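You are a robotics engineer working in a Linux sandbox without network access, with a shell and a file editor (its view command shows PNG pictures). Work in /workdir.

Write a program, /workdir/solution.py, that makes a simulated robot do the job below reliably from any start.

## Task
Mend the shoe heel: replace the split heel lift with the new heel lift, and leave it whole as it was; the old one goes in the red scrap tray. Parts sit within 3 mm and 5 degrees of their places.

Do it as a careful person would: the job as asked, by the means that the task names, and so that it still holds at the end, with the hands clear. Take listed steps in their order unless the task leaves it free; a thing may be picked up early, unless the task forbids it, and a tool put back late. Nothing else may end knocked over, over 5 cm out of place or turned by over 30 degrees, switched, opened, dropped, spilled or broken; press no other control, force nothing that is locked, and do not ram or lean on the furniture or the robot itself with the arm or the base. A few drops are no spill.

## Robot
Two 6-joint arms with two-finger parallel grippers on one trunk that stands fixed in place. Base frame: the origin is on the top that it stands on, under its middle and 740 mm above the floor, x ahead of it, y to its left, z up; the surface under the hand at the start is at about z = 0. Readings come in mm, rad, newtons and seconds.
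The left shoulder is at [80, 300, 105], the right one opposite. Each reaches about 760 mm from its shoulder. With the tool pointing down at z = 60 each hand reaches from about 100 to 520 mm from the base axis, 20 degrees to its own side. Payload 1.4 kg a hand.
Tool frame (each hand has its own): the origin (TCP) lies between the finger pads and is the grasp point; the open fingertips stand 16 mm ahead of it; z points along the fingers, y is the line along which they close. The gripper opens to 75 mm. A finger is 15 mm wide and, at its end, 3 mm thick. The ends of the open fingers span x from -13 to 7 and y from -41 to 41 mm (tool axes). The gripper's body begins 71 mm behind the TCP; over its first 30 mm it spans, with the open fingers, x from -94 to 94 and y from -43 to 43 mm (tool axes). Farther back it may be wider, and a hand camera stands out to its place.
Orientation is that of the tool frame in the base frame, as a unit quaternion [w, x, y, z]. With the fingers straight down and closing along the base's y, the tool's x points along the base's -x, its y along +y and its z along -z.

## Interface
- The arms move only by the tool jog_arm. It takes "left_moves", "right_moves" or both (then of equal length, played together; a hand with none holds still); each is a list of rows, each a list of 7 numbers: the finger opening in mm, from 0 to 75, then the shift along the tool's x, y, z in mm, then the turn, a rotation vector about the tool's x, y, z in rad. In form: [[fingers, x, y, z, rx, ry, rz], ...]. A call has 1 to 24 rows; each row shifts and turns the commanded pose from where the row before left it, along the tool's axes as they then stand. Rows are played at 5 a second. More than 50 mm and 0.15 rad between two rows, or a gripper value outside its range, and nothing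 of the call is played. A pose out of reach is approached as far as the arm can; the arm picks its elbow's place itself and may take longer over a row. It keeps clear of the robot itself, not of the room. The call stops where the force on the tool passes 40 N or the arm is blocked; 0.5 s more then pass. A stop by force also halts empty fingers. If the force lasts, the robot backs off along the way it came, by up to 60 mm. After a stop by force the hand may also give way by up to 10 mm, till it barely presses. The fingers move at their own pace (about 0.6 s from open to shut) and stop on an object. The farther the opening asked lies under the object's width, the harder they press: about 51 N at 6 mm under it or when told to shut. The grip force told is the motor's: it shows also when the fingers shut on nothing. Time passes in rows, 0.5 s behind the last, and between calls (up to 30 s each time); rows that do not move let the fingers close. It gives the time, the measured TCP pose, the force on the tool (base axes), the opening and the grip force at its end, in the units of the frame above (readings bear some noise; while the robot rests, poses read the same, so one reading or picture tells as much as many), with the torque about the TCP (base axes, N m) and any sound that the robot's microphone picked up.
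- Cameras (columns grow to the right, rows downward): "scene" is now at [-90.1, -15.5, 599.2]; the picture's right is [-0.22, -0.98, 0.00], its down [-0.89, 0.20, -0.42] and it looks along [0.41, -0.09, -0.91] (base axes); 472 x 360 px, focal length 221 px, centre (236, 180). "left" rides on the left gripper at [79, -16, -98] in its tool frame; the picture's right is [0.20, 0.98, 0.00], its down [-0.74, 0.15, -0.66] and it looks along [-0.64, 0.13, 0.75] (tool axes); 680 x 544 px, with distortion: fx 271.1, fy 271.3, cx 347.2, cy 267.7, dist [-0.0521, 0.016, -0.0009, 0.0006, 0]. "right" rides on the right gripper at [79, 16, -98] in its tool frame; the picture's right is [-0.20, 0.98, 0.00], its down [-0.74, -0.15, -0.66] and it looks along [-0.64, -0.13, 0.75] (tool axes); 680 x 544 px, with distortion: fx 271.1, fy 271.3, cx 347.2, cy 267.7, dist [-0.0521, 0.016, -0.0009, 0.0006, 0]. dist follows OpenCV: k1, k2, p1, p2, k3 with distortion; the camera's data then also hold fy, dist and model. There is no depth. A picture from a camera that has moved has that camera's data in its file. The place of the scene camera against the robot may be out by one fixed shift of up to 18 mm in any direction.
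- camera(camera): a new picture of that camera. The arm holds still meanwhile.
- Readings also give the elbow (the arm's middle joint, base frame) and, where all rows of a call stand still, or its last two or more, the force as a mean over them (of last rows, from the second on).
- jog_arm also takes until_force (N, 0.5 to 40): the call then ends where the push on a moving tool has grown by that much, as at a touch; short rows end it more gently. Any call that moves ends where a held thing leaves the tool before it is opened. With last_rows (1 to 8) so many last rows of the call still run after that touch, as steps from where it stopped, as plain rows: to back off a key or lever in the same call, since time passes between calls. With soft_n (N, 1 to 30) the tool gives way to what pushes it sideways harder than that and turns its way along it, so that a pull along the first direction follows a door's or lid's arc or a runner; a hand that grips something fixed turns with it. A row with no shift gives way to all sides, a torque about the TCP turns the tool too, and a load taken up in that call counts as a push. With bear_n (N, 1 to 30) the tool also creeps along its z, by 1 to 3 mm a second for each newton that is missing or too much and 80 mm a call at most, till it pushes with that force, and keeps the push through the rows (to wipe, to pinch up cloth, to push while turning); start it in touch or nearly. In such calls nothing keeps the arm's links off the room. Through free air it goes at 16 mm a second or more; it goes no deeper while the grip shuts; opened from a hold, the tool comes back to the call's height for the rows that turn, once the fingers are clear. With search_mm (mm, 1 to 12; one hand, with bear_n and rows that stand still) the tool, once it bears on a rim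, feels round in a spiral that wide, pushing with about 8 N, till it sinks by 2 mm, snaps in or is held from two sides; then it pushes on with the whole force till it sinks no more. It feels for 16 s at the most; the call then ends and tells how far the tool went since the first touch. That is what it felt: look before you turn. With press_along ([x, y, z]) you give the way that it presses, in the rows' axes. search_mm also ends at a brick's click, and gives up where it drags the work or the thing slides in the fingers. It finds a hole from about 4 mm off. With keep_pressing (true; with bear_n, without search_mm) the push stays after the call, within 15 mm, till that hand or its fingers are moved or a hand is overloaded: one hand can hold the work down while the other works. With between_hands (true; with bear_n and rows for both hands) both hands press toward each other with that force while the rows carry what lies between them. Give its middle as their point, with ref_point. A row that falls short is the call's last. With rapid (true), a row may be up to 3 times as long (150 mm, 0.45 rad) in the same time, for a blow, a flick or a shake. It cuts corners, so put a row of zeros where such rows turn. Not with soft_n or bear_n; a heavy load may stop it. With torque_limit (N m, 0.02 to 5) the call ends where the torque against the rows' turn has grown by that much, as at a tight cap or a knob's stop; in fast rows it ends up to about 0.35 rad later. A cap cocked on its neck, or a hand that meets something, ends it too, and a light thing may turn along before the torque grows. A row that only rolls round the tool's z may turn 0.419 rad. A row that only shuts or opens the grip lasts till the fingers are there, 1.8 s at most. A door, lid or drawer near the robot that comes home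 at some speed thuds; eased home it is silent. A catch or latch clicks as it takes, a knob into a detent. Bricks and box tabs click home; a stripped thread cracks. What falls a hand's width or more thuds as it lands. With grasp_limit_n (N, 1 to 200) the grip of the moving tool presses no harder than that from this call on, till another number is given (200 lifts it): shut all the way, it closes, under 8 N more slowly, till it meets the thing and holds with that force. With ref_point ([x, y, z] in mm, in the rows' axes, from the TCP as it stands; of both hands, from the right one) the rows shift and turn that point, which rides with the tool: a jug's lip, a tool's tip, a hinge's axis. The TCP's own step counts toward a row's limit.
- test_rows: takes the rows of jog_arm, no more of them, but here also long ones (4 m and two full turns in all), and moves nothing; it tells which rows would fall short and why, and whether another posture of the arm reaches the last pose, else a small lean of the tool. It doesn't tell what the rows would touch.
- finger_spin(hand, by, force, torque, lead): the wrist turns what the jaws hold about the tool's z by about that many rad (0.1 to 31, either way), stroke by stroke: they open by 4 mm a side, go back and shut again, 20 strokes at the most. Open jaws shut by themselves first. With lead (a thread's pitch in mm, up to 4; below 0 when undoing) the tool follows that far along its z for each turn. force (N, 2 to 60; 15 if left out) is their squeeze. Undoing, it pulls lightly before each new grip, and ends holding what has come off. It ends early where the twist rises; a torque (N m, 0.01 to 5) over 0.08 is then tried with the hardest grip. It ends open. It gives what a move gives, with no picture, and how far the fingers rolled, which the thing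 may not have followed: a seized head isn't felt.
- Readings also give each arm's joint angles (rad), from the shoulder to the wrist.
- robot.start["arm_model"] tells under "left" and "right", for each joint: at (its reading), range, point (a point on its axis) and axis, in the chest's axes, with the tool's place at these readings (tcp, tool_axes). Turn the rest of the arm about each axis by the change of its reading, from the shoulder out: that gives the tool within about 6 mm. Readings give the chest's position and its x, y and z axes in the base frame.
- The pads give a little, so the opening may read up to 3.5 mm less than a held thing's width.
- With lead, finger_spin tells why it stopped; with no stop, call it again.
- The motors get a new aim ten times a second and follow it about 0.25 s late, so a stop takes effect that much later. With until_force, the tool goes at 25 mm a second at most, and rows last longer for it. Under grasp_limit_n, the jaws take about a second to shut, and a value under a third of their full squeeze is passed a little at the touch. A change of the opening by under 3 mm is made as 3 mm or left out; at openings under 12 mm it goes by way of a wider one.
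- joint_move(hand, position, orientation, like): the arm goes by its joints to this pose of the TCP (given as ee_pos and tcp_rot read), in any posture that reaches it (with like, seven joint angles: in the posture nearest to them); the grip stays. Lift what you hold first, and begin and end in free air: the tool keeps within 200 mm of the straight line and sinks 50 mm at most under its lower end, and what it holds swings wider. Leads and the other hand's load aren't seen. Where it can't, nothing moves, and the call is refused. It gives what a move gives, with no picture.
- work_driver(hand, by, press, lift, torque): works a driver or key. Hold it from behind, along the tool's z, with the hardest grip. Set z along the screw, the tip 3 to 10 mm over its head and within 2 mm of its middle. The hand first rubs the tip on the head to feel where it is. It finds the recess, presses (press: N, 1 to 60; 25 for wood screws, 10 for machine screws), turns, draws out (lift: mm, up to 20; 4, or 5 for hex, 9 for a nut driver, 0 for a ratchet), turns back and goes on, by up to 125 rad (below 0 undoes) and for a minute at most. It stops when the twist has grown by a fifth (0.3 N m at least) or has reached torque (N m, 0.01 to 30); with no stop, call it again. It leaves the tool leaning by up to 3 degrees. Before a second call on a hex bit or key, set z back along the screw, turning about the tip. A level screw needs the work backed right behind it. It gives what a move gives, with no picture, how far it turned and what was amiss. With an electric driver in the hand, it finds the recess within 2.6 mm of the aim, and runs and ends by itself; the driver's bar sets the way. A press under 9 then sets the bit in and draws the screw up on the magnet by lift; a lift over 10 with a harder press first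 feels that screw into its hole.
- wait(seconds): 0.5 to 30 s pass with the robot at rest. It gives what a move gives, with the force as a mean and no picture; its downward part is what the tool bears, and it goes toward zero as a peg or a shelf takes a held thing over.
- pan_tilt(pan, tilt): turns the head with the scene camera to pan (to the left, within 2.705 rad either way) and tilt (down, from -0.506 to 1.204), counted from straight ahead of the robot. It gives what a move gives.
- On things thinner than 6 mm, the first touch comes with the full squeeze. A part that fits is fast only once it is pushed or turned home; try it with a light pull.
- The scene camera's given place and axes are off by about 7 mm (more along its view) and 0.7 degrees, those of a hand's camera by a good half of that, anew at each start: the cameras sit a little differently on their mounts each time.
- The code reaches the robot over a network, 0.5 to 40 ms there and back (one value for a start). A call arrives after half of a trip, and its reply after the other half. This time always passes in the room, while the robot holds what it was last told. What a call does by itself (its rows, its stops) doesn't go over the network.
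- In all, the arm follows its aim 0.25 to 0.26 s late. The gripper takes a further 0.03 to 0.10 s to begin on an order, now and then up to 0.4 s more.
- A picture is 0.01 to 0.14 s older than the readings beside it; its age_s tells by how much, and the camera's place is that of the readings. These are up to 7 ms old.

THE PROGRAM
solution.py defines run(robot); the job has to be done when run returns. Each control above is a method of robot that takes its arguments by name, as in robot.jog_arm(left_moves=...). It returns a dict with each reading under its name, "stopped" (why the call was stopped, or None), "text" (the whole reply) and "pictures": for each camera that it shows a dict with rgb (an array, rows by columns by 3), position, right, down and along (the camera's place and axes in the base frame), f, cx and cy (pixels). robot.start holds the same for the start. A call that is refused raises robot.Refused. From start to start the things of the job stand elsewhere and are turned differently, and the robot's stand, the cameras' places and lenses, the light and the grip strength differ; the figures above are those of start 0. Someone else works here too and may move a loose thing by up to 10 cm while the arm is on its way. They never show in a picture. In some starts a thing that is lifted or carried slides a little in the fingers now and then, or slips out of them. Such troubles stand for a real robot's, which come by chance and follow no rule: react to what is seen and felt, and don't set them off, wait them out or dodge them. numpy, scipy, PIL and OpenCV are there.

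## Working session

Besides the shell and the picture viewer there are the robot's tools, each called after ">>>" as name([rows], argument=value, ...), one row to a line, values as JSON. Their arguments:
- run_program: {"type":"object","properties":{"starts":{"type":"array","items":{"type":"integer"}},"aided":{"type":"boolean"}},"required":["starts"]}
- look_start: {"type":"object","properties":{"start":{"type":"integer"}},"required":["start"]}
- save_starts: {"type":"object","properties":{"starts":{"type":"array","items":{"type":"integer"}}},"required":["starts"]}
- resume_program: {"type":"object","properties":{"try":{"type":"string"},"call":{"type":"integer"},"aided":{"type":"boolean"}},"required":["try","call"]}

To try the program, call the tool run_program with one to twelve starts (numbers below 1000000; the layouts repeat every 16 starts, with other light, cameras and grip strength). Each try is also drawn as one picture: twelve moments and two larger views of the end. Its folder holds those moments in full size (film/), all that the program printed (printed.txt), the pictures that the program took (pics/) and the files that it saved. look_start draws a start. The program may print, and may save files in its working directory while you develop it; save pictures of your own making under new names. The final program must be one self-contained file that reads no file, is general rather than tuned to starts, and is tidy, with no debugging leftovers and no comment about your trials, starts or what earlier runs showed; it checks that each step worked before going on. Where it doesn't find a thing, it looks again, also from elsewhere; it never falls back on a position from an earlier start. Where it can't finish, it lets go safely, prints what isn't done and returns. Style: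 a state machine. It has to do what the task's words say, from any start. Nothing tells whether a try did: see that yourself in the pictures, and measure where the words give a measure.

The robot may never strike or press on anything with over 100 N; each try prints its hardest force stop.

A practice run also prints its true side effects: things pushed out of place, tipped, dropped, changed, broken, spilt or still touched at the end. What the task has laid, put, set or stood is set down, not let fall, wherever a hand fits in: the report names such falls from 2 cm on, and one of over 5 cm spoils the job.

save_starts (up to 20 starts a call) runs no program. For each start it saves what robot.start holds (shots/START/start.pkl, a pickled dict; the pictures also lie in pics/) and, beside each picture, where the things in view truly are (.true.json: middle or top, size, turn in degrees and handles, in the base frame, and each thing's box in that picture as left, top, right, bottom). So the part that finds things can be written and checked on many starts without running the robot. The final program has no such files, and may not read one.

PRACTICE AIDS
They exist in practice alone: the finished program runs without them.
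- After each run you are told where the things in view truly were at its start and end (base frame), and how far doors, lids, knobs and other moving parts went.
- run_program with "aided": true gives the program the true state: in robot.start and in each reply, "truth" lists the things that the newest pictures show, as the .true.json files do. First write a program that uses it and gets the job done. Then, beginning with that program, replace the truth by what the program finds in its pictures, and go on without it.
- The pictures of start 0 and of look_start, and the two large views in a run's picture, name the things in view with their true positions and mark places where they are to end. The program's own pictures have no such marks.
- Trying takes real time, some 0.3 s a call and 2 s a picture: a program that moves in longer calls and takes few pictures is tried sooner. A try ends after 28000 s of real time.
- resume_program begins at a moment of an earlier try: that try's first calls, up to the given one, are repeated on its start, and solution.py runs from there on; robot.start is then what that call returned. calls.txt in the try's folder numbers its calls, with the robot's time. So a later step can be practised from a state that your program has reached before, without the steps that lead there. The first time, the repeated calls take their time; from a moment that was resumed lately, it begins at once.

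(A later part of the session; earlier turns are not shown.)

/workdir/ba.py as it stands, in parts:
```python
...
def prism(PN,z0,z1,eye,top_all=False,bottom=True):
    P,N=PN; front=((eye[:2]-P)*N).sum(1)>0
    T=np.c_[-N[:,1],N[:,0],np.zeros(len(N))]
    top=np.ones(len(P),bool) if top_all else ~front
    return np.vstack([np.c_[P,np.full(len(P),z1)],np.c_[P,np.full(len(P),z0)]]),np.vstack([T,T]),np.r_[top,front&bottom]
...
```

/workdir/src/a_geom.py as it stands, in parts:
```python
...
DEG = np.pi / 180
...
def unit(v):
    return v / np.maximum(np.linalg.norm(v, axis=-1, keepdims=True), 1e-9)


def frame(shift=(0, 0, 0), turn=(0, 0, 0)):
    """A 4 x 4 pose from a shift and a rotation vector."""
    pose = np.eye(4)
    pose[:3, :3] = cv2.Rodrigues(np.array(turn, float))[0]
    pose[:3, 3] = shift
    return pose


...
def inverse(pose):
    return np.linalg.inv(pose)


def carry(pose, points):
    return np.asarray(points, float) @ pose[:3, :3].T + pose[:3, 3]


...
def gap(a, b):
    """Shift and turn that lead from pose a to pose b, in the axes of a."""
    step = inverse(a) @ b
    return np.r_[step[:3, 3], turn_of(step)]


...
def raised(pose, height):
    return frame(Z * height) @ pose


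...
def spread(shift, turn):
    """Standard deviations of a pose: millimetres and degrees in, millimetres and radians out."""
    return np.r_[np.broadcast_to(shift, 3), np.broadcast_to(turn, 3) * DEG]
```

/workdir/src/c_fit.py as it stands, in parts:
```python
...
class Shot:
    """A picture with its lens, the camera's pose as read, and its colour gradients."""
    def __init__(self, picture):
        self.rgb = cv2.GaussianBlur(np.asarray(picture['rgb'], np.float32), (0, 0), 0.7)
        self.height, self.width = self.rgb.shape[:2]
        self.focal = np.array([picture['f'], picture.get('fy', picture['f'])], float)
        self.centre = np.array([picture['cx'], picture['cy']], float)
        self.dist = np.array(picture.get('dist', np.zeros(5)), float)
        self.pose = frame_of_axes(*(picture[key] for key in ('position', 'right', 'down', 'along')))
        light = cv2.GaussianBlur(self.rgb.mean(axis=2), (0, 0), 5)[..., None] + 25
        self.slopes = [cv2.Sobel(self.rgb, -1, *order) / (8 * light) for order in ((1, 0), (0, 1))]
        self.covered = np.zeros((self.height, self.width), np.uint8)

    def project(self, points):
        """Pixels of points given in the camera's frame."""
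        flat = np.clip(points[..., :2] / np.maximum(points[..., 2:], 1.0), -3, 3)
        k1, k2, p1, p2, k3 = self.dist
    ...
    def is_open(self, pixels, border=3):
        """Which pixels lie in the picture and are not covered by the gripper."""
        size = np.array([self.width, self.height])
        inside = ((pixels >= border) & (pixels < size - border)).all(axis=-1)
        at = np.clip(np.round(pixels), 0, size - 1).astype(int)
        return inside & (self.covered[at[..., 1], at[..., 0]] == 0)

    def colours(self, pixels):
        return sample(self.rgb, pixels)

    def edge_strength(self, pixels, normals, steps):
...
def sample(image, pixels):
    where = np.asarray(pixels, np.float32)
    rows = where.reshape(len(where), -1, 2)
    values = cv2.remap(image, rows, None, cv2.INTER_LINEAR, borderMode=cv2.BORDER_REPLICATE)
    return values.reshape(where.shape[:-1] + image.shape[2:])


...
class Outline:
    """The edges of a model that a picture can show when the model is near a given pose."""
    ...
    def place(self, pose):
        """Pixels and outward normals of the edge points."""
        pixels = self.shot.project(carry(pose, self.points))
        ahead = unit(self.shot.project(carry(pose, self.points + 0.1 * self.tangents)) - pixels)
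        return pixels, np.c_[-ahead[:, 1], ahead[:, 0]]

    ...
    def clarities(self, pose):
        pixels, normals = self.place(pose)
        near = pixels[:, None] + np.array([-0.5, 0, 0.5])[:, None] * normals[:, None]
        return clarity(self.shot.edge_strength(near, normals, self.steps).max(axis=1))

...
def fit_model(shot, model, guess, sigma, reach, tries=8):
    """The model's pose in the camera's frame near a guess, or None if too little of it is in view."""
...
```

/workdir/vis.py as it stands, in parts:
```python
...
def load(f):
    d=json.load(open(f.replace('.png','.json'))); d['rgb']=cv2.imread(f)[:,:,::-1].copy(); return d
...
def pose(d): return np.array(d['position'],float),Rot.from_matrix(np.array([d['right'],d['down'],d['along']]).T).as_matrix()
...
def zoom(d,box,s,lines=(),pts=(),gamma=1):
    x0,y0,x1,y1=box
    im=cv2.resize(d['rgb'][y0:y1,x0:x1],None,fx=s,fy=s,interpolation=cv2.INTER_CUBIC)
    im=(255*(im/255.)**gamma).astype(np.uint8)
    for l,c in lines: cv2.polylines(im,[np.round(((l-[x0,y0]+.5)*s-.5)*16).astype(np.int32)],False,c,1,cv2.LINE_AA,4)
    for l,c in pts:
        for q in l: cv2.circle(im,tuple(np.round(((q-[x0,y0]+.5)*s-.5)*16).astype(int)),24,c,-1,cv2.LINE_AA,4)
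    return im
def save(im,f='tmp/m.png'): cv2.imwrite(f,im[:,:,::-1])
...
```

```bash
cd /workdir; cat > src/b_model.py <<'EOF'
# ---------------------------------------------------------------- shapes (millimetres)
# A part's origin is on its underside between its holes; x runs to its straight front, z up.
# The stand's origin is on the heel seat between the pins, with the same axes.
# A tint is brightness, red over green and green over blue, as logarithms against the table's wood.
# An edge point is a row: place, tangent, expected colour step outward (zero: any), rounding radius.

Part = namedtuple('Part', 'name length width height holes tint')
TIP = Part('rubber heel tip', 56.2, 54.0, 11.5, False, (-0.8, -0.26, -0.35))
SOUND = Part('sound heel lift', 57.5, 56.0, 12.0, True, (-0.45, 0.25, 0.0))
SPLIT = Part('split heel lift', 58.0, 58.0, 12.0, True, (-0.15, -0.18, -0.22))
NEW = Part('new heel lift', 58.0, 58.0, 12.0, True, (0.25, -0.09, -0.02))
SEAT = Part('heel seat', 59.2, 60.2, 5.3, False, None)
WORN, MENDED = [SPLIT, SOUND, TIP], [NEW, SOUND, TIP]

FRONT = 27.1
PIN_X, PIN_RADIUS, PIN_TOP, HOLE_RADIUS = 12.0, 2.0, 31.0, 2.6
SEAT_Z = 102.0
PLATE_BACK, PLATE_FRONT, PLATE_HALF, PLATE_HEIGHT, PLATE_ROUNDING = -41.2, 98.9, 60.0, 10.2, 3.8
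BOLTS, BOLT_RADIUS, BOLT_HEIGHT = [(x, y) for x in (-28.3, 85.8) for y in (-47.1, 47.1)], 4.7, 13.3
TRAY_HALF, TRAY_WALL, TRAY_HEIGHT, TRAY_FLOOR = (70.0, 65.0), 8.0, 30.0, 4.0

# Where the cameras are meant to sit on the tools, and the outline that each sees of its two
# fingers: from the outer base over the tip to the inner base, y counted outward from the pad.
MOUNTS = {'left': frame([78.6, -16.4, -98.1], [-0.5994, -0.4875, 1.304]),
          'right': frame([78.6, 16.4, -98.1], [-0.5146, -0.6329, 1.6899])}
FINGERS = np.array([[[6.5, 24.5, -51.6], [6.4, 7.5, -10.7], [6.6, 2.4, 16.9],
                     [6.3, -0.2, 16.0], [-7.8, -0.2, 15.3], [-34.0, 0.4, -23.8]],
                    [[9.2, 20.0, -48.0], [9.0, 5.9, -13.5], [8.2, 1.9, 14.4],
                     [6.6, 0.0, 15.5], [-5.1, 0.2, 15.6], [-36.3, 0.2, -25.2]]])
FINGER_LENGTH, FINGER_HALF = 16.0, 6.5

ANY = np.zeros(3)
DARK_INSIDE = unit(np.ones(3))
GREY_ON_WOOD = unit(np.array([1.0, 0.45, 0.0]))


def height_of(stack):
    return sum(part.height for part in stack)


def centre_of(part):
    return np.array([FRONT - part.length / 2, 0, part.height / 2])


def heel_shape(part):
    """Points and outward normals round a heel lift."""
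    half = part.width / 2
    centre = FRONT - part.length + half
    across, along = np.linspace(-0.92, 0.92, 14) * half, np.linspace(centre + 2, FRONT - 2, 7)
    angle = np.linspace(92, 268, 24) * DEG
    rays = np.c_[np.cos(angle), np.sin(angle)]
    flat = np.vstack([np.c_[np.full(14, FRONT), across], np.c_[along[::-1], np.full(7, half)],
                      rays * half + [centre, 0], np.c_[along, np.full(7, -half)]])
    return flat, np.vstack([np.tile([1, 0], (14, 1)), np.tile([0, 1], (7, 1)), rays, np.tile([0, -1], (7, 1))])


def ring_shape(x, y, radius):
    angle = np.arange(8) * 45 * DEG
    rays = np.c_[np.cos(angle), np.sin(angle)]
    return rays * radius + [x, y], rays


def box_shape(back, front, half, count=16, corner=7):
    along = np.linspace(back + corner, front - corner, count)
    across, one = np.linspace(corner - half, half - corner, count), np.ones(count)
    flat = np.vstack([np.c_[front * one, across], np.c_[along, half * one],
                      np.c_[back * one, across], np.c_[along, -half * one]])
    return flat, np.repeat([[1, 0], [0, 1], [-1, 0], [0, -1]], count, axis=0)


def facing(shape, eye):
    flat, normals = shape
    return (unit(eye[:2] - flat) * normals).sum(axis=1)


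def edge_rows(shape, height, step=ANY, radius=0.0):
    """Edge points along a level outline."""
    flat, normals = shape
    one = np.ones(len(flat))
    return np.c_[flat, height * one, -normals[:, 1], normals[:, 0], 0 * one, np.outer(one, step), radius * one]


def solid_of(shape, bottom, top, pose=np.eye(4)):
    """The planes (normal, distance) round an upright prism."""
    flat, normals = shape
    planes = np.vstack([np.c_[normals, np.zeros(len(flat)), (flat * normals).sum(axis=1)],
                        [0, 0, 1, top], [0, 0, -1, -bottom]])
    normals = planes[:, :3] @ pose[:3, :3].T
    return np.c_[normals, planes[:, 3] + normals @ pose[:3, 3]]


def part_model(part, holes=True):
    """A loose part: its upper rim, its holes and the near side of its lower rim."""
    shape = heel_shape(part)

    def model(eye):
        edges = [edge_rows(shape, part.height), edge_rows(shape, 0.0)[facing(shape, eye) > 0.3]]
        if part.holes and holes:
            edges += [edge_rows(ring_shape(x, 0, HOLE_RADIUS), part.height, DARK_INSIDE) for x in (-PIN_X, PIN_X)]
        return np.vstack(edges), []
    return model


def stand_model(stack):
    """The stand's plate and bolts, the heel seat, the parts stacked on it and the pins."""
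    round_ = PLATE_ROUNDING
    plate = box_shape(PLATE_BACK + round_, PLATE_FRONT - round_, PLATE_HALF - round_)
    seat = heel_shape(SEAT)

    def model(eye):
        near, side = facing(plate, eye) > 0, facing(seat, eye)
        edges = [edge_rows(plate, round_ - SEAT_Z, GREY_ON_WOOD, round_)[near],
                 edge_rows(plate, PLATE_HEIGHT - round_ - SEAT_Z, GREY_ON_WOOD, round_)[~near],
                 edge_rows(seat, -SEAT.height, DARK_INSIDE)[side > 0.1]]
        edges += [edge_rows(ring_shape(x, y, BOLT_RADIUS), BOLT_HEIGHT - SEAT_Z, -DARK_INSIDE) for x, y in BOLTS]
        hiding = [solid_of(box_shape(-36.0, 250.0, 37.0, 2), -75.0, -SEAT.height - 0.5),
                  solid_of(seat, -SEAT.height, 0.0)]
        for k, part in enumerate(stack):
            shape, bottom = heel_shape(part), height_of(stack[:k])
            edges.append(edge_rows(shape, bottom)[facing(shape, eye) > 0.2])
            hiding.append(solid_of(shape, bottom, bottom + part.height))
        if stack:
            edges.append(edge_rows(heel_shape(stack[-1]), height_of(stack)))
        else:
            edges += [edge_rows(seat, 0.0, DARK_INSIDE)[side < -0.05], edge_rows(seat, 0.0)[side > 0.3]]
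        edges += [[x, 0, z, 0, 0, way, *ANY, PIN_RADIUS] for z in np.arange(height_of(stack) + 2, PIN_TOP - 6, 2.5)
                  for x in (-PIN_X, PIN_X) for way in (-1, 1)]
        return np.vstack(edges), hiding
    return model


def finger_outlines(hand, opening):
    """Each finger's side of the tool and its outline."""
    sides = (-1, 1) if hand == 'left' else (1, -1)
    return [(side, (outline + Y * opening / 2) * [1, side, 1]) for side, outline in zip(sides, FINGERS)]


def finger_model(hand, opening):
    edges = [[*(a + share * (b - a)), *(unit(b - a) * side), *DARK_INSIDE, 0]
             for side, outline in finger_outlines(hand, opening)
             for a, b, count in zip(outline, outline[1:], (12, 8, 2, 3, 14))
             for share in (np.arange(count) + 0.7) / (count + 0.4)]
    return lambda eye: (np.array(edges), [])


def block(pose, low, high):
    """The eight corners of a box."""
    return carry(pose, [[x, y, z] for x in (low[0], high[0]) for y in (low[1], high[1]) for z in (low[2], high[2])])
EOF
python3 - <<'EOF'
s=open('/workdir/src/c_fit.py').read()
s=s.replace('''        self.covered = np.zeros((self.height, self.width), np.uint8)
''','''        self.covered = np.zeros((self.height, self.width), np.uint8)
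        tints = np.log(self.rgb + 6) @ np.array([[1 / 3, 1, 0], [1 / 3, -1, 1], [1 / 3, 0, -1]], np.float32)
        wooden = (np.abs(tints - [4.8, 0.35, 0.42]) < [0.9, 0.2, 0.22]).all(axis=2)
        self.tints = tints - np.median(tints[wooden] if wooden.any() else tints.reshape(-1, 3), axis=0)
''')
s=s.replace('''    def colours(self, pixels):
        return sample(self.rgb, pixels)
''','''    def cover(self, points):
        """Leave out of account what lies within the outline of points given in the camera's frame."""
        hull = cv2.convexHull(np.round(self.project(points)).astype(np.int32))
        cv2.fillConvexPoly(self.covered, hull, 1)
        cv2.polylines(self.covered, [hull], True, 1, 7)

    def top_tint(self, part, pose):
        """The tint of the upper face of a part at a pose in the camera's frame."""
        flat = np.vstack([heel_shape(part)[0] * share for share in (0.2, 0.6, 0.8)])
        pixels = self.project(carry(pose, np.c_[flat, np.full(len(flat), part.height)]))
        return np.median(sample(self.tints, pixels), axis=0)
''')
s=s.replace("Which pixels lie in the picture and are not covered by the gripper.","Which pixels lie in the picture and are not covered.")
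open('/workdir/src/c_fit.py','w').write(s)
EOF
cat > tmp/lib.py <<'EOF'
import glob, pickle, sys, json, time, os
for f in sorted(glob.glob('src/[a-z]_*.py')): exec(compile(open(f).read(), f, 'exec'))
import vis
np.set_printoptions(precision=2,suppress=True,linewidth=170)
def pics(n,cam): return sorted(glob.glob(f'data/{n}/pics/*_{cam}.png'))
def truth(n): return json.load(open(f'data/{n}/truth2.json'))
def tpose(t,part):
    p=frame(t['centre'],Z*t['yaw']*DEG); return p@frame(-centre_of(part))
def drawfit(s,model,pose,box=None,scale=2,gamma=.8,extra=()):
    o=Outline(s,model,pose);px=o.place(pose)[0];c=o.clarities(pose)>.4
    rgb=s.rgb.copy(); rgb[s.covered>0]=rgb[s.covered>0]*.7+[0,0,70]
    return vis.zoom({'rgb':rgb.clip(0,255).astype(np.uint8)},box or (0,0,s.width,s.height),scale,lines=extra,pts=[(px[c],(0,255,0)),(px[~c],(255,0,255))],gamma=gamma)
def tile(ims,cols):
    h=max(i.shape[0] for i in ims);w=max(i.shape[1] for i in ims);W=np.zeros((h*((len(ims)+cols-1)//cols),w*cols,3),np.uint8)
    for k,i in enumerate(ims): W[(k//cols)*h:(k//cols)*h+i.shape[0],(k%cols)*w:(k%cols)*w+i.shape[1]]=i
    return W
def cover_hand(s,hand,mount,opening):
    for side,o in finger_outlines(hand,opening):
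        root=np.array([[x,y+opening/2,-66] for x in (-36,10) for y in (0,25)])*[1,side,1]
        s.cover(carry(inverse(mount),np.vstack([o,root])))
    s.cover(carry(inverse(mount),block(np.eye(4),(-45,-60,-80),(12,60,-62))))
def handshot(f,hand,opening=75,mounts={}):
    d=os.path.dirname(f); 
    if (d,hand) not in mounts:
        s0=Shot(vis.load(f'{d}/000_{hand}.png')); mounts[d,hand]=inverse(fit_model(s0,finger_model(hand,75),inverse(MOUNTS[hand]),spread(4,.4),20).pose)
    s=Shot(vis.load(f)); cover_hand(s,hand,mounts[d,hand],opening); s.mount=mounts[d,hand]; return s
EOF
cat > tmp/t.py <<'EOF'
exec(open('tmp/lib.py').read())
ims=[]
for n in range(16):
    T=truth(n); W=tpose(T['split heel lift'],SPLIT)
    out=[]
    for hand,k in (('left',2),('right',2)):
        s=handshot(pics(n,hand)[k],hand)
        f=fit_model(s,stand_model(WORN),inverse(s.pose)@W,spread(7,3),30)
        e=gap(W,s.pose@f.pose); out+=[round(f.score,2),f.count,e[:3].round(),(e[3:]/DEG).round(1),s.top_tint(TIP,f.pose@frame(Z*24))]
        if n in (0,1,5,12): ims.append(drawfit(s,stand_model(WORN),f.pose,(100,0,580,544),1))
    print(n,*out)
vis.save(tile(ims,4))
for n in range(16):
    T=truth(n); W=tpose(T['new heel lift'],NEW)
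    s=handshot(pics(n,'left')[1],'left'); f=fit_model(s,part_model(NEW),inverse(s.pose)@W,spread([15,15,5],[8,8,5]),30)
    e=gap(W,s.pose@f.pose); o=[n,round(f.score,2),f.count,e[:3].round(),(e[3:]/DEG).round(1),s.top_tint(NEW,f.pose)]
    s=Shot(vis.load(pics(n,'scene')[1])); f=fit_model(s,part_model(NEW,False),inverse(s.pose)@W,spread([15,15,2],[2,2,5]),12)
    e=gap(W,s.pose@f.pose); print(*o,'|',round(f.score,2),e[:3].round(),s.top_tint(NEW,f.pose))
EOF
python3 - < tmp/t.py
```

```text
0 0.97 176 [ 8. -4. -2.] [-1.5 -2.1 -1.5] [-1.59 -0.19 -0.28] 0.97 125 [-7.  3.  2.] [0.1 0.7 0.6] [-1.49 -0.21 -0.31]
1 0.98 167 [-5.  1. -6.] [-1.5  0.7  0.3] [-1.47 -0.21 -0.3 ] 0.95 115 [-2. -3.  7.] [-0.8  1.5 -0. ] [-1.7  -0.21 -0.3 ]
2 0.97 175 [  8. -10.  -6.] [-3.6 -1.6  1.2] [-1.51 -0.18 -0.27] 0.99 130 [-2.  4. -3.] [-0.9 -1.3 -0.2] [-1.29 -0.19 -0.3 ]
3 0.95 175 [11. -2. -3.] [-1.1 -2.1 -0.6] [-1.68 -0.2  -0.28] 0.98 127 [-4.  1.  6.] [-1.6  0.7  0.3] [-1.41 -0.2  -0.31]
4 0.95 174 [17. -2.  4.] [ 1.9 -3.4 -0.6] [-1.64 -0.18 -0.26] 0.99 128 [ 0. -4.  1.] [-3.1  1.  -0.2] [-1.33 -0.19 -0.3 ]
5 0.56 173 [ 10. -13.   8.] [ 0.3 -2.3 -0.7] [-1.73 -0.21 -0.31] 0.9 127 [-22.  -4.   9.] [0.7 4.6 1. ] [-2.06 -0.2  -0.31]
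6 0.97 160 [-13.  -2.   2.] [-2.6  0.6  1.1] [-1.42 -0.18 -0.27] 0.99 127 [2. 6. 1.] [-0.8 -0.8  0.8] [-1.43 -0.18 -0.29]
7 0.98 166 [-10.  -4.  -8.] [-4.1  1.4  1.1] [-1.51 -0.19 -0.29] 0.99 128 [ 9. 10. -5.] [-0.9 -2.3  3.4] [-1.2  -0.21 -0.32]
8 0.97 176 [14.  7. -1.] [ 2.  -1.6 -5.9] [-1.58 -0.2  -0.29] 0.96 124 [ 1.  8. -0.] [0.1 0.3 2.8] [-1.61 -0.2  -0.3 ]
9 0.97 159 [-13.   3.   2.] [-3.6  0.3 -0.7] [-1.4  -0.17 -0.27] 0.67 125 [-23.  -2.  16.] [2.5 2.7 0.9] [-1.44 -0.17 -0.29]
10 0.95 179 [12.  6. -3.] [ 1.4 -0.9 -1.2] [-1.59 -0.21 -0.29] 0.99 128 [4. 5. 0.] [-1.7 -1.3 -1.1] [-1.39 -0.21 -0.32]
11 0.95 175 [14. -3.  1.] [-0.2 -3.  -2.2] [-1.56 -0.17 -0.25] 0.99 129 [5. 3. 1.] [-2.1  0.8  1.2] [-1.41 -0.18 -0.3 ]
12 0.97 168 [-13.  10.  -3.] [-1.   2.1 -1.7] [-1.4  -0.2  -0.29] 0.98 131 [-13.  -1.  -2.] [-1.1  2.3  4.6] [-1.58 -0.2  -0.33]
13 0.57 171 [ 5. -1. -8.] [ 1.8 -3.2 -1.9] [-1.67 -0.15 -0.23] 0.91 121 [ 2. -0.  7.] [ 1.3 -0.1 -2.3] [-1.47 -0.21 -0.32]
14 0.98 176 [-5.  2. -5.] [-2.5  0.5  0. ] [-1.41 -0.18 -0.27] 0.97 116 [-6. -3.  4.] [-0.4  1.8  0.6] [-1.57 -0.16 -0.26]
15 0.95 175 [ 7. -2. -1.] [ 1.2 -1.7 -1.7] [-1.58 -0.18 -0.28] 0.99 130 [-2.  1.  1.] [-1.3 -0.4  1.5] [-1.3  -0.21 -0.32]
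0 0.96 88 [-4. -1. -4.] [ 0.1  2.1 -0.4] [ 0.33 -0.07 -0.02] | 0.97 [22.  4.  0.] [ 0.33 -0.07 -0.02]
1 0.99 72 [ 6. -1. -4.] [-1.1 -0.6  0.7] [ 0.36 -0.09 -0.06] | 0.98 [ 14. -17.  -0.] [0.38 0.03 0.12]
2 0.98 82 [ 2. 16. -6.] [ 2.9 -1.6  2. ] [ 0.21 -0.06 -0.03] | 0.98 [-2.  3. -1.] [ 0.37 -0.1  -0.06]
3 0.97 83 [-0. -9. -3.] [-2.1  0.9 -0.1] [ 0.09 -0.05 -0.  ] | 0.98 [-1. -7. -1.] [ 0.38 -0.09 -0.05]
4 0.97 81 [ 9. 16.  2.] [ 3.  -0.7 -0.3] [ 0.27 -0.05 -0.02] | 0.98 [-18.  -3.   1.] [ 0.38 -0.11 -0.06]
5 0.95 84 [ -2. -21.  -0.] [-1.2 12.3  0. ] [ 0.3  -0.06  0.02] | 0.86 [20.  2.  0.] [ 0.28 -0.08 -0.01]
6 0.94 82 [ 8. -2.  2.] [ 5.3 -6.3  1.7] [ 0.35 -0.05  0.  ] | 0.95 [-14.   4.  -0.] [ 0.33 -0.06 -0.02]
7 0.99 85 [-2. -6. -6.] [-3.7  0.5  2.5] [ 0.31 -0.07 -0.01] | 0.98 [-5. 23.  1.] [ 0.32 -0.07 -0.04]
8 0.99 70 [-8. -8. -5.] [-2.3  8.5 -4.9] [ 0.36 -0.07 -0.03] | 0.98 [-8.  7. -0.] [ 0.41 -0.08 -0.05]
9 0.98 75 [ -4. -10.   5.] [-3.8 -1.6 -0.7] [ 0.23 -0.06 -0.03] | 0.97 [  5. -18.  -1.] [ 0.33 -0.09 -0.05]
10 0.98 82 [-3. -4. -6.] [-0.6  0.6 -1.4] [ 0.36 -0.08 -0.02] | 0.97 [-9.  5.  0.] [ 0.37 -0.06 -0.  ]
11 0.97 83 [  4. -10.  -1.] [ 7.3 -1.1 -1.8] [ 0.32 -0.07 -0.05] | 0.98 [-12.  10.   0.] [ 0.28 -0.26 -0.08]
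12 0.98 82 [ 16. -10.  -3.] [ 0.1 -2.6  0.2] [ 0.06 -0.05  0.02] | 0.98 [ 8. -1.  0.] [ 0.42 -0.07 -0.02]
13 0.81 84 [-16. -17.   6.] [ 4.1  5.7 -1.7] [ 0.17 -0.09 -0.01] | 0.81 [47. 24.  0.] [-0.71 -0.22 -0.31]
14 0.97 88 [ 2. 10. -5.] [3.2 2.1 1.6] [ 0.39 -0.1  -0.06] | 0.87 [-44.  -4.  -0.] [-0.67 -0.2  -0.31]
15 0.98 73 [ 5.  2. -2.] [ 0.6  0.1 -1.6] [ 0.36 -0.08 -0.04] | 0.98 [-2. -2. -0.] [ 0.36 -0.07 -0.03]
```

View /workdir/tmp/m.png

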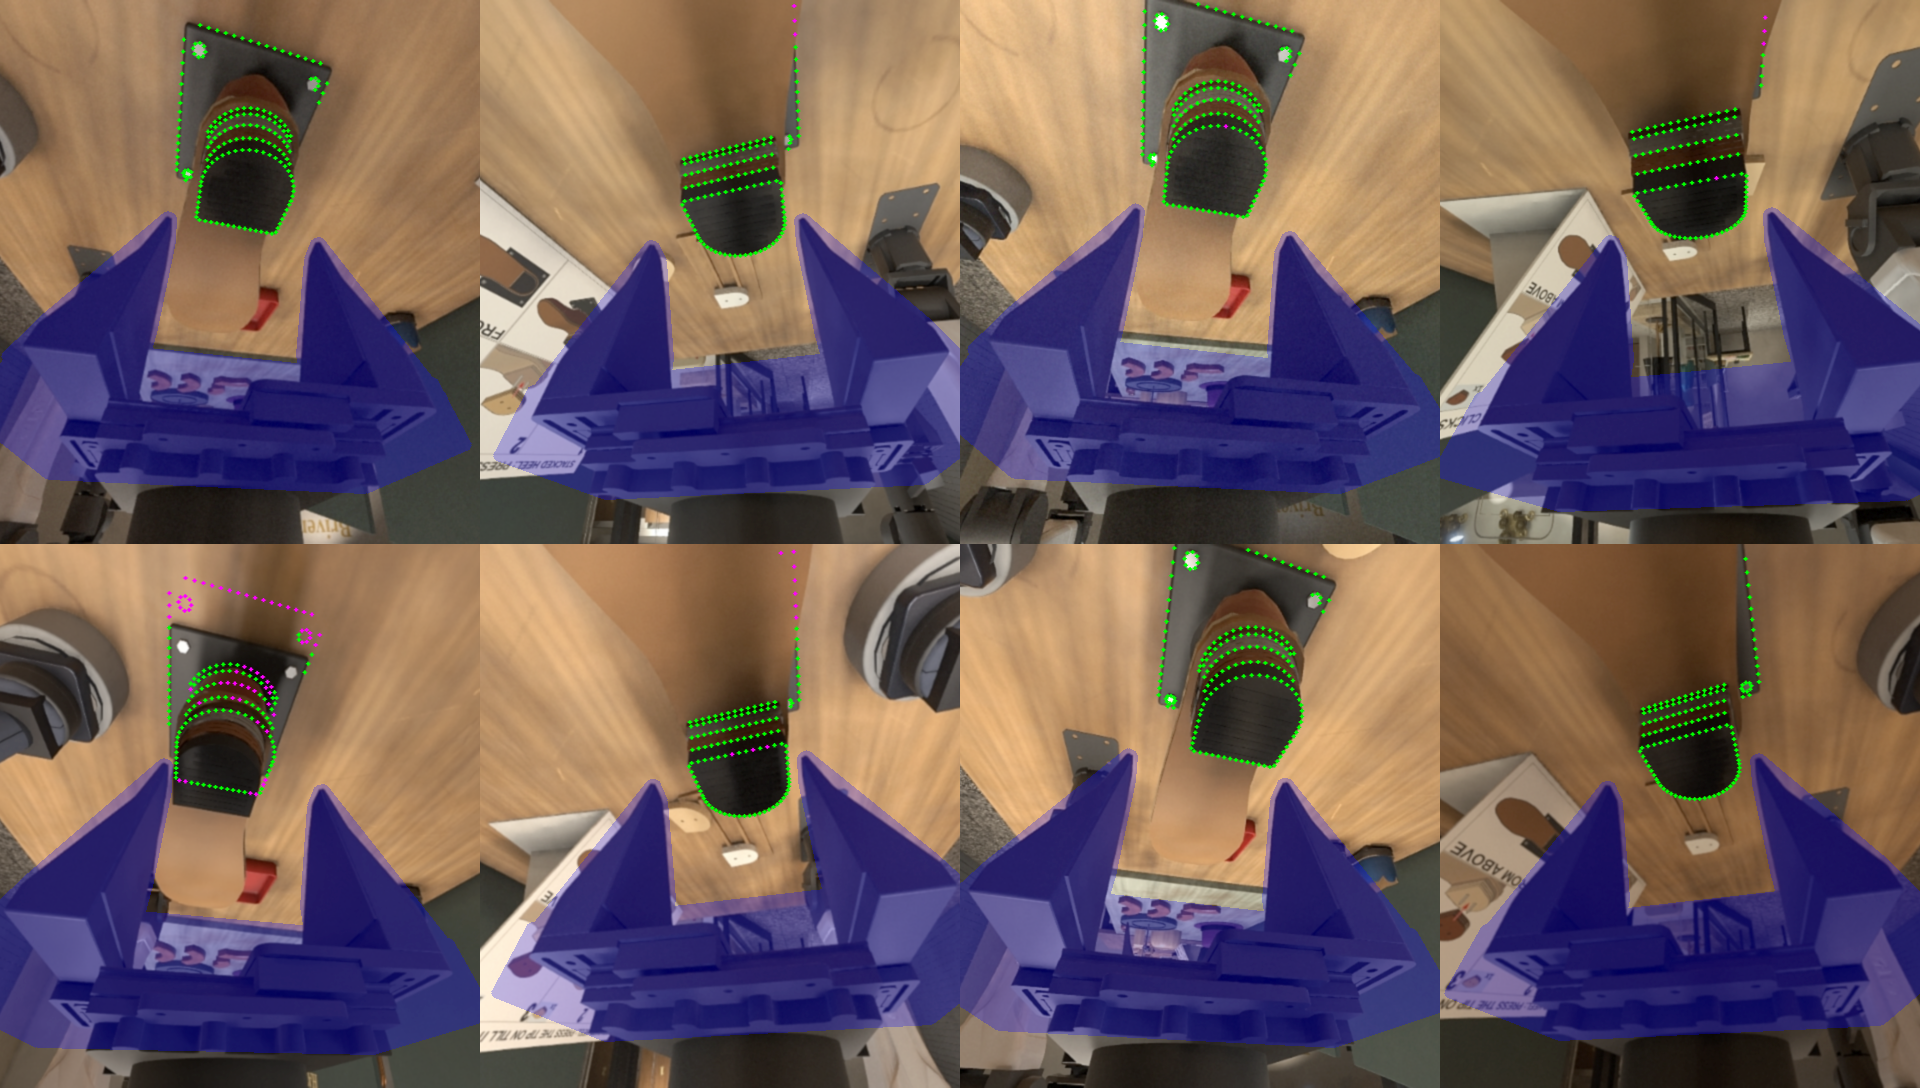

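```bash
cd /workdir; cat > src/c_gfind.py <<'EOF'
# ---------------------------------------------------------------- finding things in pictures

class TopView:
    """What a picture shows of a level plane, on a square grid: columns along x, rows along y."""

    def __init__(self, shot, centre, half, cell):
        line = np.arange(-half, half + cell / 2, cell)
        self.cell = cell
        self.places = np.stack(np.meshgrid(line, line, [0.0]), axis=-1)[:, :, 0] + centre
        pixels = shot.project(carry(inverse(shot.pose), self.places))
        self.open = shot.is_open(pixels)
        self.tints = cv2.GaussianBlur(sample(shot.tints, pixels), (0, 0), 0.7)
        along_x, along_y = (cv2.Sobel(self.tints, -1, *order) / 8 for order in ((1, 0), (0, 1)))
        xx, yy, xy = ((a * b).sum(axis=2) for a, b in ((along_x, along_x), (along_y, along_y), (along_x, along_y)))
        self.contrast = np.sqrt(xx + yy)
        self.grain = [np.float32(self.open) * value / (xx + yy + 0.04 ** 2) for value in (xx - yy, 2 * xy)]

    def likely_parts(self, part, count=4):
        """Level poses at which the plane shows something with the outline and tint of a part's top."""
        flat, normals = heel_shape(part)
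        reach, turns, votes = int(45 / self.cell), np.arange(24) * 15 * DEG, []
        for turn in turns:
            cells = np.round(flat @ frame(turn=Z * turn)[:2, :2].T / self.cell).astype(int) + reach
            doubled = 2 * (np.arctan2(normals[:, 1], normals[:, 0]) + turn)
            vote = 0
            for grain, weights in zip(self.grain, (np.cos(doubled), np.sin(doubled))):
                stencil = np.zeros((2 * reach + 1, 2 * reach + 1), np.float32)
                np.add.at(stencil, (cells[:, 1], cells[:, 0]), weights / len(flat))
                vote = vote + cv2.filter2D(grain, -1, stencil, borderType=cv2.BORDER_CONSTANT)
            votes.append(vote)
        inner = cv2.blur(self.tints, (int(30 / self.cell),) * 2)
        merit = np.max(votes, axis=0) * self.open / (1 + tint_error(inner, part) ** 6)
        window = np.ones((int(30 / self.cell),) * 2)
        rows, columns = np.nonzero((merit == cv2.dilate(merit, window)) & (merit > 0.15))
        order = np.argsort(-merit[rows, columns])[:count]
        way = turns[np.argmax(votes, axis=0)]
        return [frame(self.places[at] - Z * part.height, Z * way[at]) for at in zip(rows[order], columns[order])]

    def room(self):
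        """How far each place is from anything that is not bare table."""
        wood = (np.abs(self.tints) < [0.7, 0.15, 0.17]).all(axis=2)
        marks = np.uint8(self.contrast > 0.05)
        _, labels, stats, _ = cv2.connectedComponentsWithStats(marks)
        marked = (labels > 0) & (stats[labels, cv2.CC_STAT_AREA] * self.cell ** 2 > 80)
        bare = np.pad(np.uint8(wood & self.open & ~marked), 1)
        return cv2.distanceTransform(bare, cv2.DIST_L2, 5)[1:-1, 1:-1] * self.cell

    def largest(self, mask, least):
        """The places of the largest patch in a mask, if it covers so many square millimetres."""
        count, labels, stats, _ = cv2.connectedComponentsWithStats(np.uint8(mask & self.open))
        areas = stats[1:, cv2.CC_STAT_AREA] * self.cell ** 2
        if count < 2 or areas.max() < least:
            return None
        return np.float32(self.places[labels == 1 + areas.argmax()][:, :2])


def tint_error(tints, part):
    """Under 1 where a tint can be that of the part."""
    low, high = np.array(part.tint)
    return (np.abs(2 * tints - low - high) / (high - low)).max(axis=-1)
EOF
python3 - <<'EOF'
s=open('/workdir/src/b_model.py').read()
s=s.replace("(-0.8, -0.26, -0.35))","((-2.4, -0.36, -0.48), (-0.45, -0.05, -0.14)))")
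s=s.replace("(-0.45, 0.25, 0.0))","((-1.3, 0.1, -0.25), (0.0, 0.6, 0.25)))")
s=s.replace("(-0.15, -0.18, -0.22))","((-0.9, -0.32, -0.38), (0.1, -0.06, -0.1)))")
s=s.replace("(0.25, -0.09, -0.02))","((-0.1, -0.32, -0.17), (0.7, 0.1, 0.15)))")
s=s.replace("# A tint is brightness, red over green and green over blue, as logarithms against the table's wood.","# A tint is brightness, red over green and green over blue, as logarithms against the table's wood;\n# a part has a lowest and a highest one.")
open('/workdir/src/b_model.py','w').write(s)
EOF
mv src/c_gfind.py src/d_find.py; mv src/d_arm.py src/e_arm.py
cat > tmp/t.py <<'EOF'
exec(open('tmp/lib.py').read())
ims=[]
for n in range(16):
    T=truth(n); W=tpose(T['split heel lift'],SPLIT); N=tpose(T['new heel lift'],NEW)
    s=Shot(vis.load(pics(n,'scene')[1])); t=time.time()
    c=TopView(s,(300,0,137.5),350,3).likely_parts(TIP)
    o=[]
    for p in c:
        f=fit_model(s,stand_model(WORN),inverse(s.pose)@raised(p,-24),spread([6,6,10],[1,1,8]),6,2)
        if f: e=gap(W,s.pose@f.pose); o+=[round(f.score,2),e[:3].round(),round(e[5]/DEG)]
    print(n,'stand',*o)
    v=TopView(s,(300,100,12),450,3); o=[]
    for p in v.likely_parts(NEW):
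        f=fit_model(s,part_model(NEW,False),inverse(s.pose)@p,spread([6,6,3],[3,3,10]),4,2)
        if f: e=gap(N,s.pose@f.pose); o+=[round(f.score,2),round(tint_error(s.top_tint(NEW,f.pose),NEW),1),e[:2].round(),round(e[5]/DEG),'|']
    print('    new',*o,round(time.time()-t,2))
    v=TopView(s,(300,200,0),400,3); r=v.room()
    im=sample(s.rgb,s.project(carry(inverse(s.pose),v.places))); im[r==0]*=.4; im[r>50]=im[r>50]*.5+[0,100,0]
    ims.append(cv2.resize(im.transpose(1,0,2)[::-1,::-1].clip(0,255).astype(np.uint8),None,fx=1.6,fy=1.6))
    for hand in ('left','right'):
        s=handshot(pics(n,hand)[2],hand); o=[]
        for p in TopView(s,[*W[:2,3],137.5],90,2).likely_parts(TIP,2):
            f=fit_model(s,stand_model(WORN),inverse(s.pose)@raised(p,-24),spread(7,4),24)
            if f: e=gap(W,s.pose@f.pose); o+=[round(f.score,2),e[:3].round(),round(e[5]/DEG)]
        print('    ',hand,*o)
vis.save(tile(ims,4))
for f,part,c in (('runs/007_start0/pics/049_left.png',SPLIT,(250,70,114)),('runs/008_start0/pics/055_left.png',SPLIT,(250,70,114)),('runs/008_start0/pics/060_left.png',SPLIT,(250,70,114))):
    s=Shot(vis.load(f)); g=fit_model(s,stand_model([SPLIT]),inverse(s.pose)@frame([250,68,102],Z*-90*DEG),spread(7,4),24); print(g.score,s.top_tint(SPLIT,g.pose))
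EOF
python3 - < tmp/t.py
```

```text
0 stand 0.97 [-15.  11.  -3.] 1 0.58 [ 285. -212.    0.] 9 0.58 [-195. -213.   13.] 157 0.43 [-191.  198.    5.] 91
    new 0.97 0.2 [22.  4.] -1 | 0.7 0.6 [-458.  223.] 133 | 0.58 0.3 [-561.  131.] -24 | 0.64 0.8 [-398. -200.] -138 | 0.68
     left 0.97 [ 8. -4. -2.] -1 0.36 [-36. -27.   3.] 41
     right 0.97 [-7.  3.  2.] 1
1 stand 0.97 [-17. -10.  -1.] 0 0.64 [300. 164.  18.] 55 0.47 [288. 248.  17.] 70 0.52 [ 337. -237.    3.] -2
    new 0.94 0.8 [ -64. -190.] -166 | 0.98 0.8 [ 14. -17.] -1 | 0.71 0.6 [-422. -183.] -143 | 0.67 0.7 [155. -70.] 98 | 0.66
     left 0.98 [-5.  1. -6.] 0
     right 0.95 [-2. -3.  7.] 0 0.26 [   5. -100.    9.] 121
2 stand 0.97 [  2.   5. -11.] 0 0.63 [-170. -223.   21.] 173 0.59 [ 291. -225.   11.] 1 0.58 [287. 166.  18.] 50
    new 0.98 0.3 [-3.  3.] -1 | 0.75 0.6 [-27.  53.] -64 | 0.67 0.7 [161. 269.] 25 | 0.66 0.7 [-245.  321.] 114 | 0.66
     left 0.97 [  8. -10.  -6.] 1 0.33 [-46. -37.   3.] 43
     right 0.99 [-2.  4. -3.] 0
3 stand 0.97 [  6.   2. -10.] 0 0.56 [ 303. -226.    3.] 16 0.66 [-172. -224.    8.] 168 0.47 [-138.  154.   -8.] 90
    new 0.98 0.3 [-1. -7.] 1 | 0.72 0.7 [-243. -164.] 91 | 0.62 0.8 [ 127. -345.] -84 | 0.63 0.5 [ 206. -121.] -162 | 0.66
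     left 0.95 [11. -2. -3.] -1 0.31 [-36. -24.   3.] 41
     right 0.98 [-4.  1.  6.] 0 0.36 [ 7. -1. 10.] -134
4 stand 0.98 [-9. 11.  6.] -1 0.55 [ 297. -214.   -5.] 13 0.63 [-183. -211.   12.] 173 0.48 [-168.  191.    8.] -24
    new 0.98 0.3 [-18.  -3.] 0 | 0.71 0.6 [269. -48.] -36 | 0.7 0.4 [-17.  28.] -93 | 0.66 0.8 [116. 358.] 54 | 0.67
     left 0.95 [17. -2.  4.] -1
     right 0.99 [ 0. -4.  1.] 0
5 stand 0.98 [-4. 17.  5.] 0 0.61 [ 254. -107.    4.] 6 0.56 [-232. -109.   17.] 172 0.57 [280. 215.  17.] 31
    new 0.92 0.1 [29.  3.] -2 | 0.74 0.8 [445.  97.] 175 | 0.8 0.7 [428. -19.] 20 | 0.59 0.8 [-73. 124.] -103 | 0.67
     left 0.92 [ 35. -15.  11.] 0 0.46 [  -1. -104.    5.] -42
     right 0.9 [-22.  -4.   9.] 1 0.47 [ 42. -95.  -0.] -119
6 stand 0.98 [ 7. 14. -0.] 0 0.59 [-227. -159.    1.] 153 0.57 [ 256. -161.    4.] 15 0.47 [-136.  217.    4.] 91
    new 0.97 0.2 [-18.   2.] 1 | 0.47 0.4 [455. 239.] 6 | 0.54 0.4 [418. 220.] 9 | 0.68 0.7 [ 97. 434.] 104 | 0.67
     left 0.97 [-13.  -2.   2.] 1 0.51 [-65. -43.  -7.] 45
     right 0.99 [2. 6. 1.] 1
7 stand 0.97 [-6. 13.  8.] 0 0.68 [ 307. -156.    2.] 6 0.68 [-185. -159.   -1.] 174 0.49 [-164.  210.   12.] 96
    new 0.97 0.2 [-5. 24.] -1 | 0.67 0.5 [  77. -432.] -111 | 0.59 0.6 [ -53. -116.] -10 | 0.48 0.4 [ 234. -493.] 95 | 0.68
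     left 0.98 [-10.  -4.  -8.] 1 0.55 [-80. -23.   0.] 13
     right 0.99 [ 9. 10. -5.] 3 0.21 [-26. -91.  10.] 97
8 stand 0.97 [13. -4.  1.] -1 0.55 [ 409. -231.    4.] 13 0.68 [ -67. -226.    2.] 175 0.53 [  33. -100.    2.] 77
    new 0.99 0.3 [-7.  3.] 1 | 0.66 0.4 [-78. 320.] 62 | 0.53 0.6 [-53.  44.] -116 | 0.84 0.8 [-130. -525.] 157 | 0.68
     left 0.97 [14.  7. -1.] -6
     right 0.96 [ 1.  8. -0.] 3 0.31 [  8. -96.   6.] -12
9 stand 0.96 [  4. -15.  -8.] 0 0.55 [ 246. -241.    7.] 10 0.61 [-222. -235.   14.] 162 0.44 [-267.  188.    6.] -19
    new 0.97 0.3 [  5. -18.] 0 | 0.63 0.7 [ 196. -299.] 178 | 0.52 0.7 [461.  33.] -87 | 0.52 0.5 [ 329. -297.] 115 | 0.66
     left 0.97 [-13.   3.   2.] -1 0.47 [-79. -19.  -6.] 14
     right 0.73 [-47.  -6. -10.] 1 0.57 [-37.  -5.  10.] -88
10 stand 0.98 [ 3. 10.  1.] 0 0.58 [ 305. -215.    3.] 10 0.56 [-177. -214.   -2.] 60 0.52 [  4. -73.   2.] 78
    new 0.97 0.2 [-9.  5.] -1 | 0.71 0.5 [469. 241.] 0 | 0.75 0.7 [-323.   16.] -175 | 0.85 0.6 [-305.   77.] -105 | 0.68
     left 0.95 [12.  6. -3.] -1 0.33 [-35. -14.   6.] 44
     right 0.99 [4. 5. 0.] -1
11 stand 0.97 [-12.  -7.  -4.] 0 0.57 [ 295. -226.   -2.] 12 0.65 [-184. -231.   14.] 178 0.63 [ 310. -221.    3.] -93
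    new 0.98 0.7 [-8. 12.] -2 | 0.62 0.5 [-410. -154.] -174 | 0.67 0.8 [ -34. -359.] -84 | 0.57 0.5 [-397. -283.] 22 | 0.67
     left 0.95 [14. -3.  1.] -2
     right 0.99 [5. 3. 1.] 1
12 stand 0.98 [-6. -3.  2.] 0 0.67 [-284. -172.   -5.] 174 0.61 [ 203. -171.   -8.] 4 0.62 [267. 187.  17.] 35
    new 0.98 0.3 [ 8. -1.] 0 | 0.81 0.6 [ -16. -457.] 161 | 0.82 0.5 [-164. -364.] -117 | 0.82 0.6 [-132. -431.] -143 | 0.67
     left 0.97 [-13.  10.  -3.] -2 0.51 [-70. -11.  -2.] 31
     right 0.98 [-13.  -1.  -2.] 5
13 stand 0.97 [-4. -2.  1.] 0 0.58 [ 296. -225.   -1.] 8 0.66 [-183. -221.   -4.] 172 0.57 [-241.  136.    5.] -4
    new 0.68 0.5 [-211.  341.] 124 | 0.81 0.7 [ 359. -213.] -54 | 0.83 0.8 [ 507. -121.] 129 | 0.8 0.9 [ 411. -170.] -60 | 0.68
     left 0.94 [21. -1.  5.] -2
     right 0.91 [ 2. -0.  7.] -2
14 stand 0.53 [ 394. -239.   10.] 14 0.97 [ -1. -15.  -8.] 0 0.58 [ -78. -237.   10.] 162 0.48 [ 29. -99.  10.] -179
    new 0.67 0.4 [-428.  219.] 126 | 0.8 0.2 [ 9. 21.] -158 | 0.7 0.7 [-14.  53.] 130 | 0.66 0.7 [ 256. -292.] -48 | 0.71
     left 0.98 [-5.  2. -5.] 0
     right 0.97 [-6. -3.  4.] 1 0.24 [ -1. -93.  -4.] 122
15 stand 0.98 [-3.  8. -6.] 1 0.56 [-181. -217.    1.] 148 0.55 [ 294. -214.   -1.] 11 0.46 [-236.  140.    4.] -100
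    new 0.98 0.2 [-2. -3.] 0 | 0.69 0.6 [377.  97.] -11 | 0.65 0.6 [ 1. 55.] 174 | 0.66 0.8 [ 75. 386.] 79 | 0.7
     left 0.95 [ 7. -2. -1.] -2 0.41 [-61. -32.  -3.] 33
     right 0.99 [-2.  1.  1.] 1
0.9316387163579517 [-0.41 -0.19 -0.24]
0.9183058469990439 [-0.38 -0.18 -0.21]
0.9615694183357456 [-0.24 -0.18 -0.21]
```

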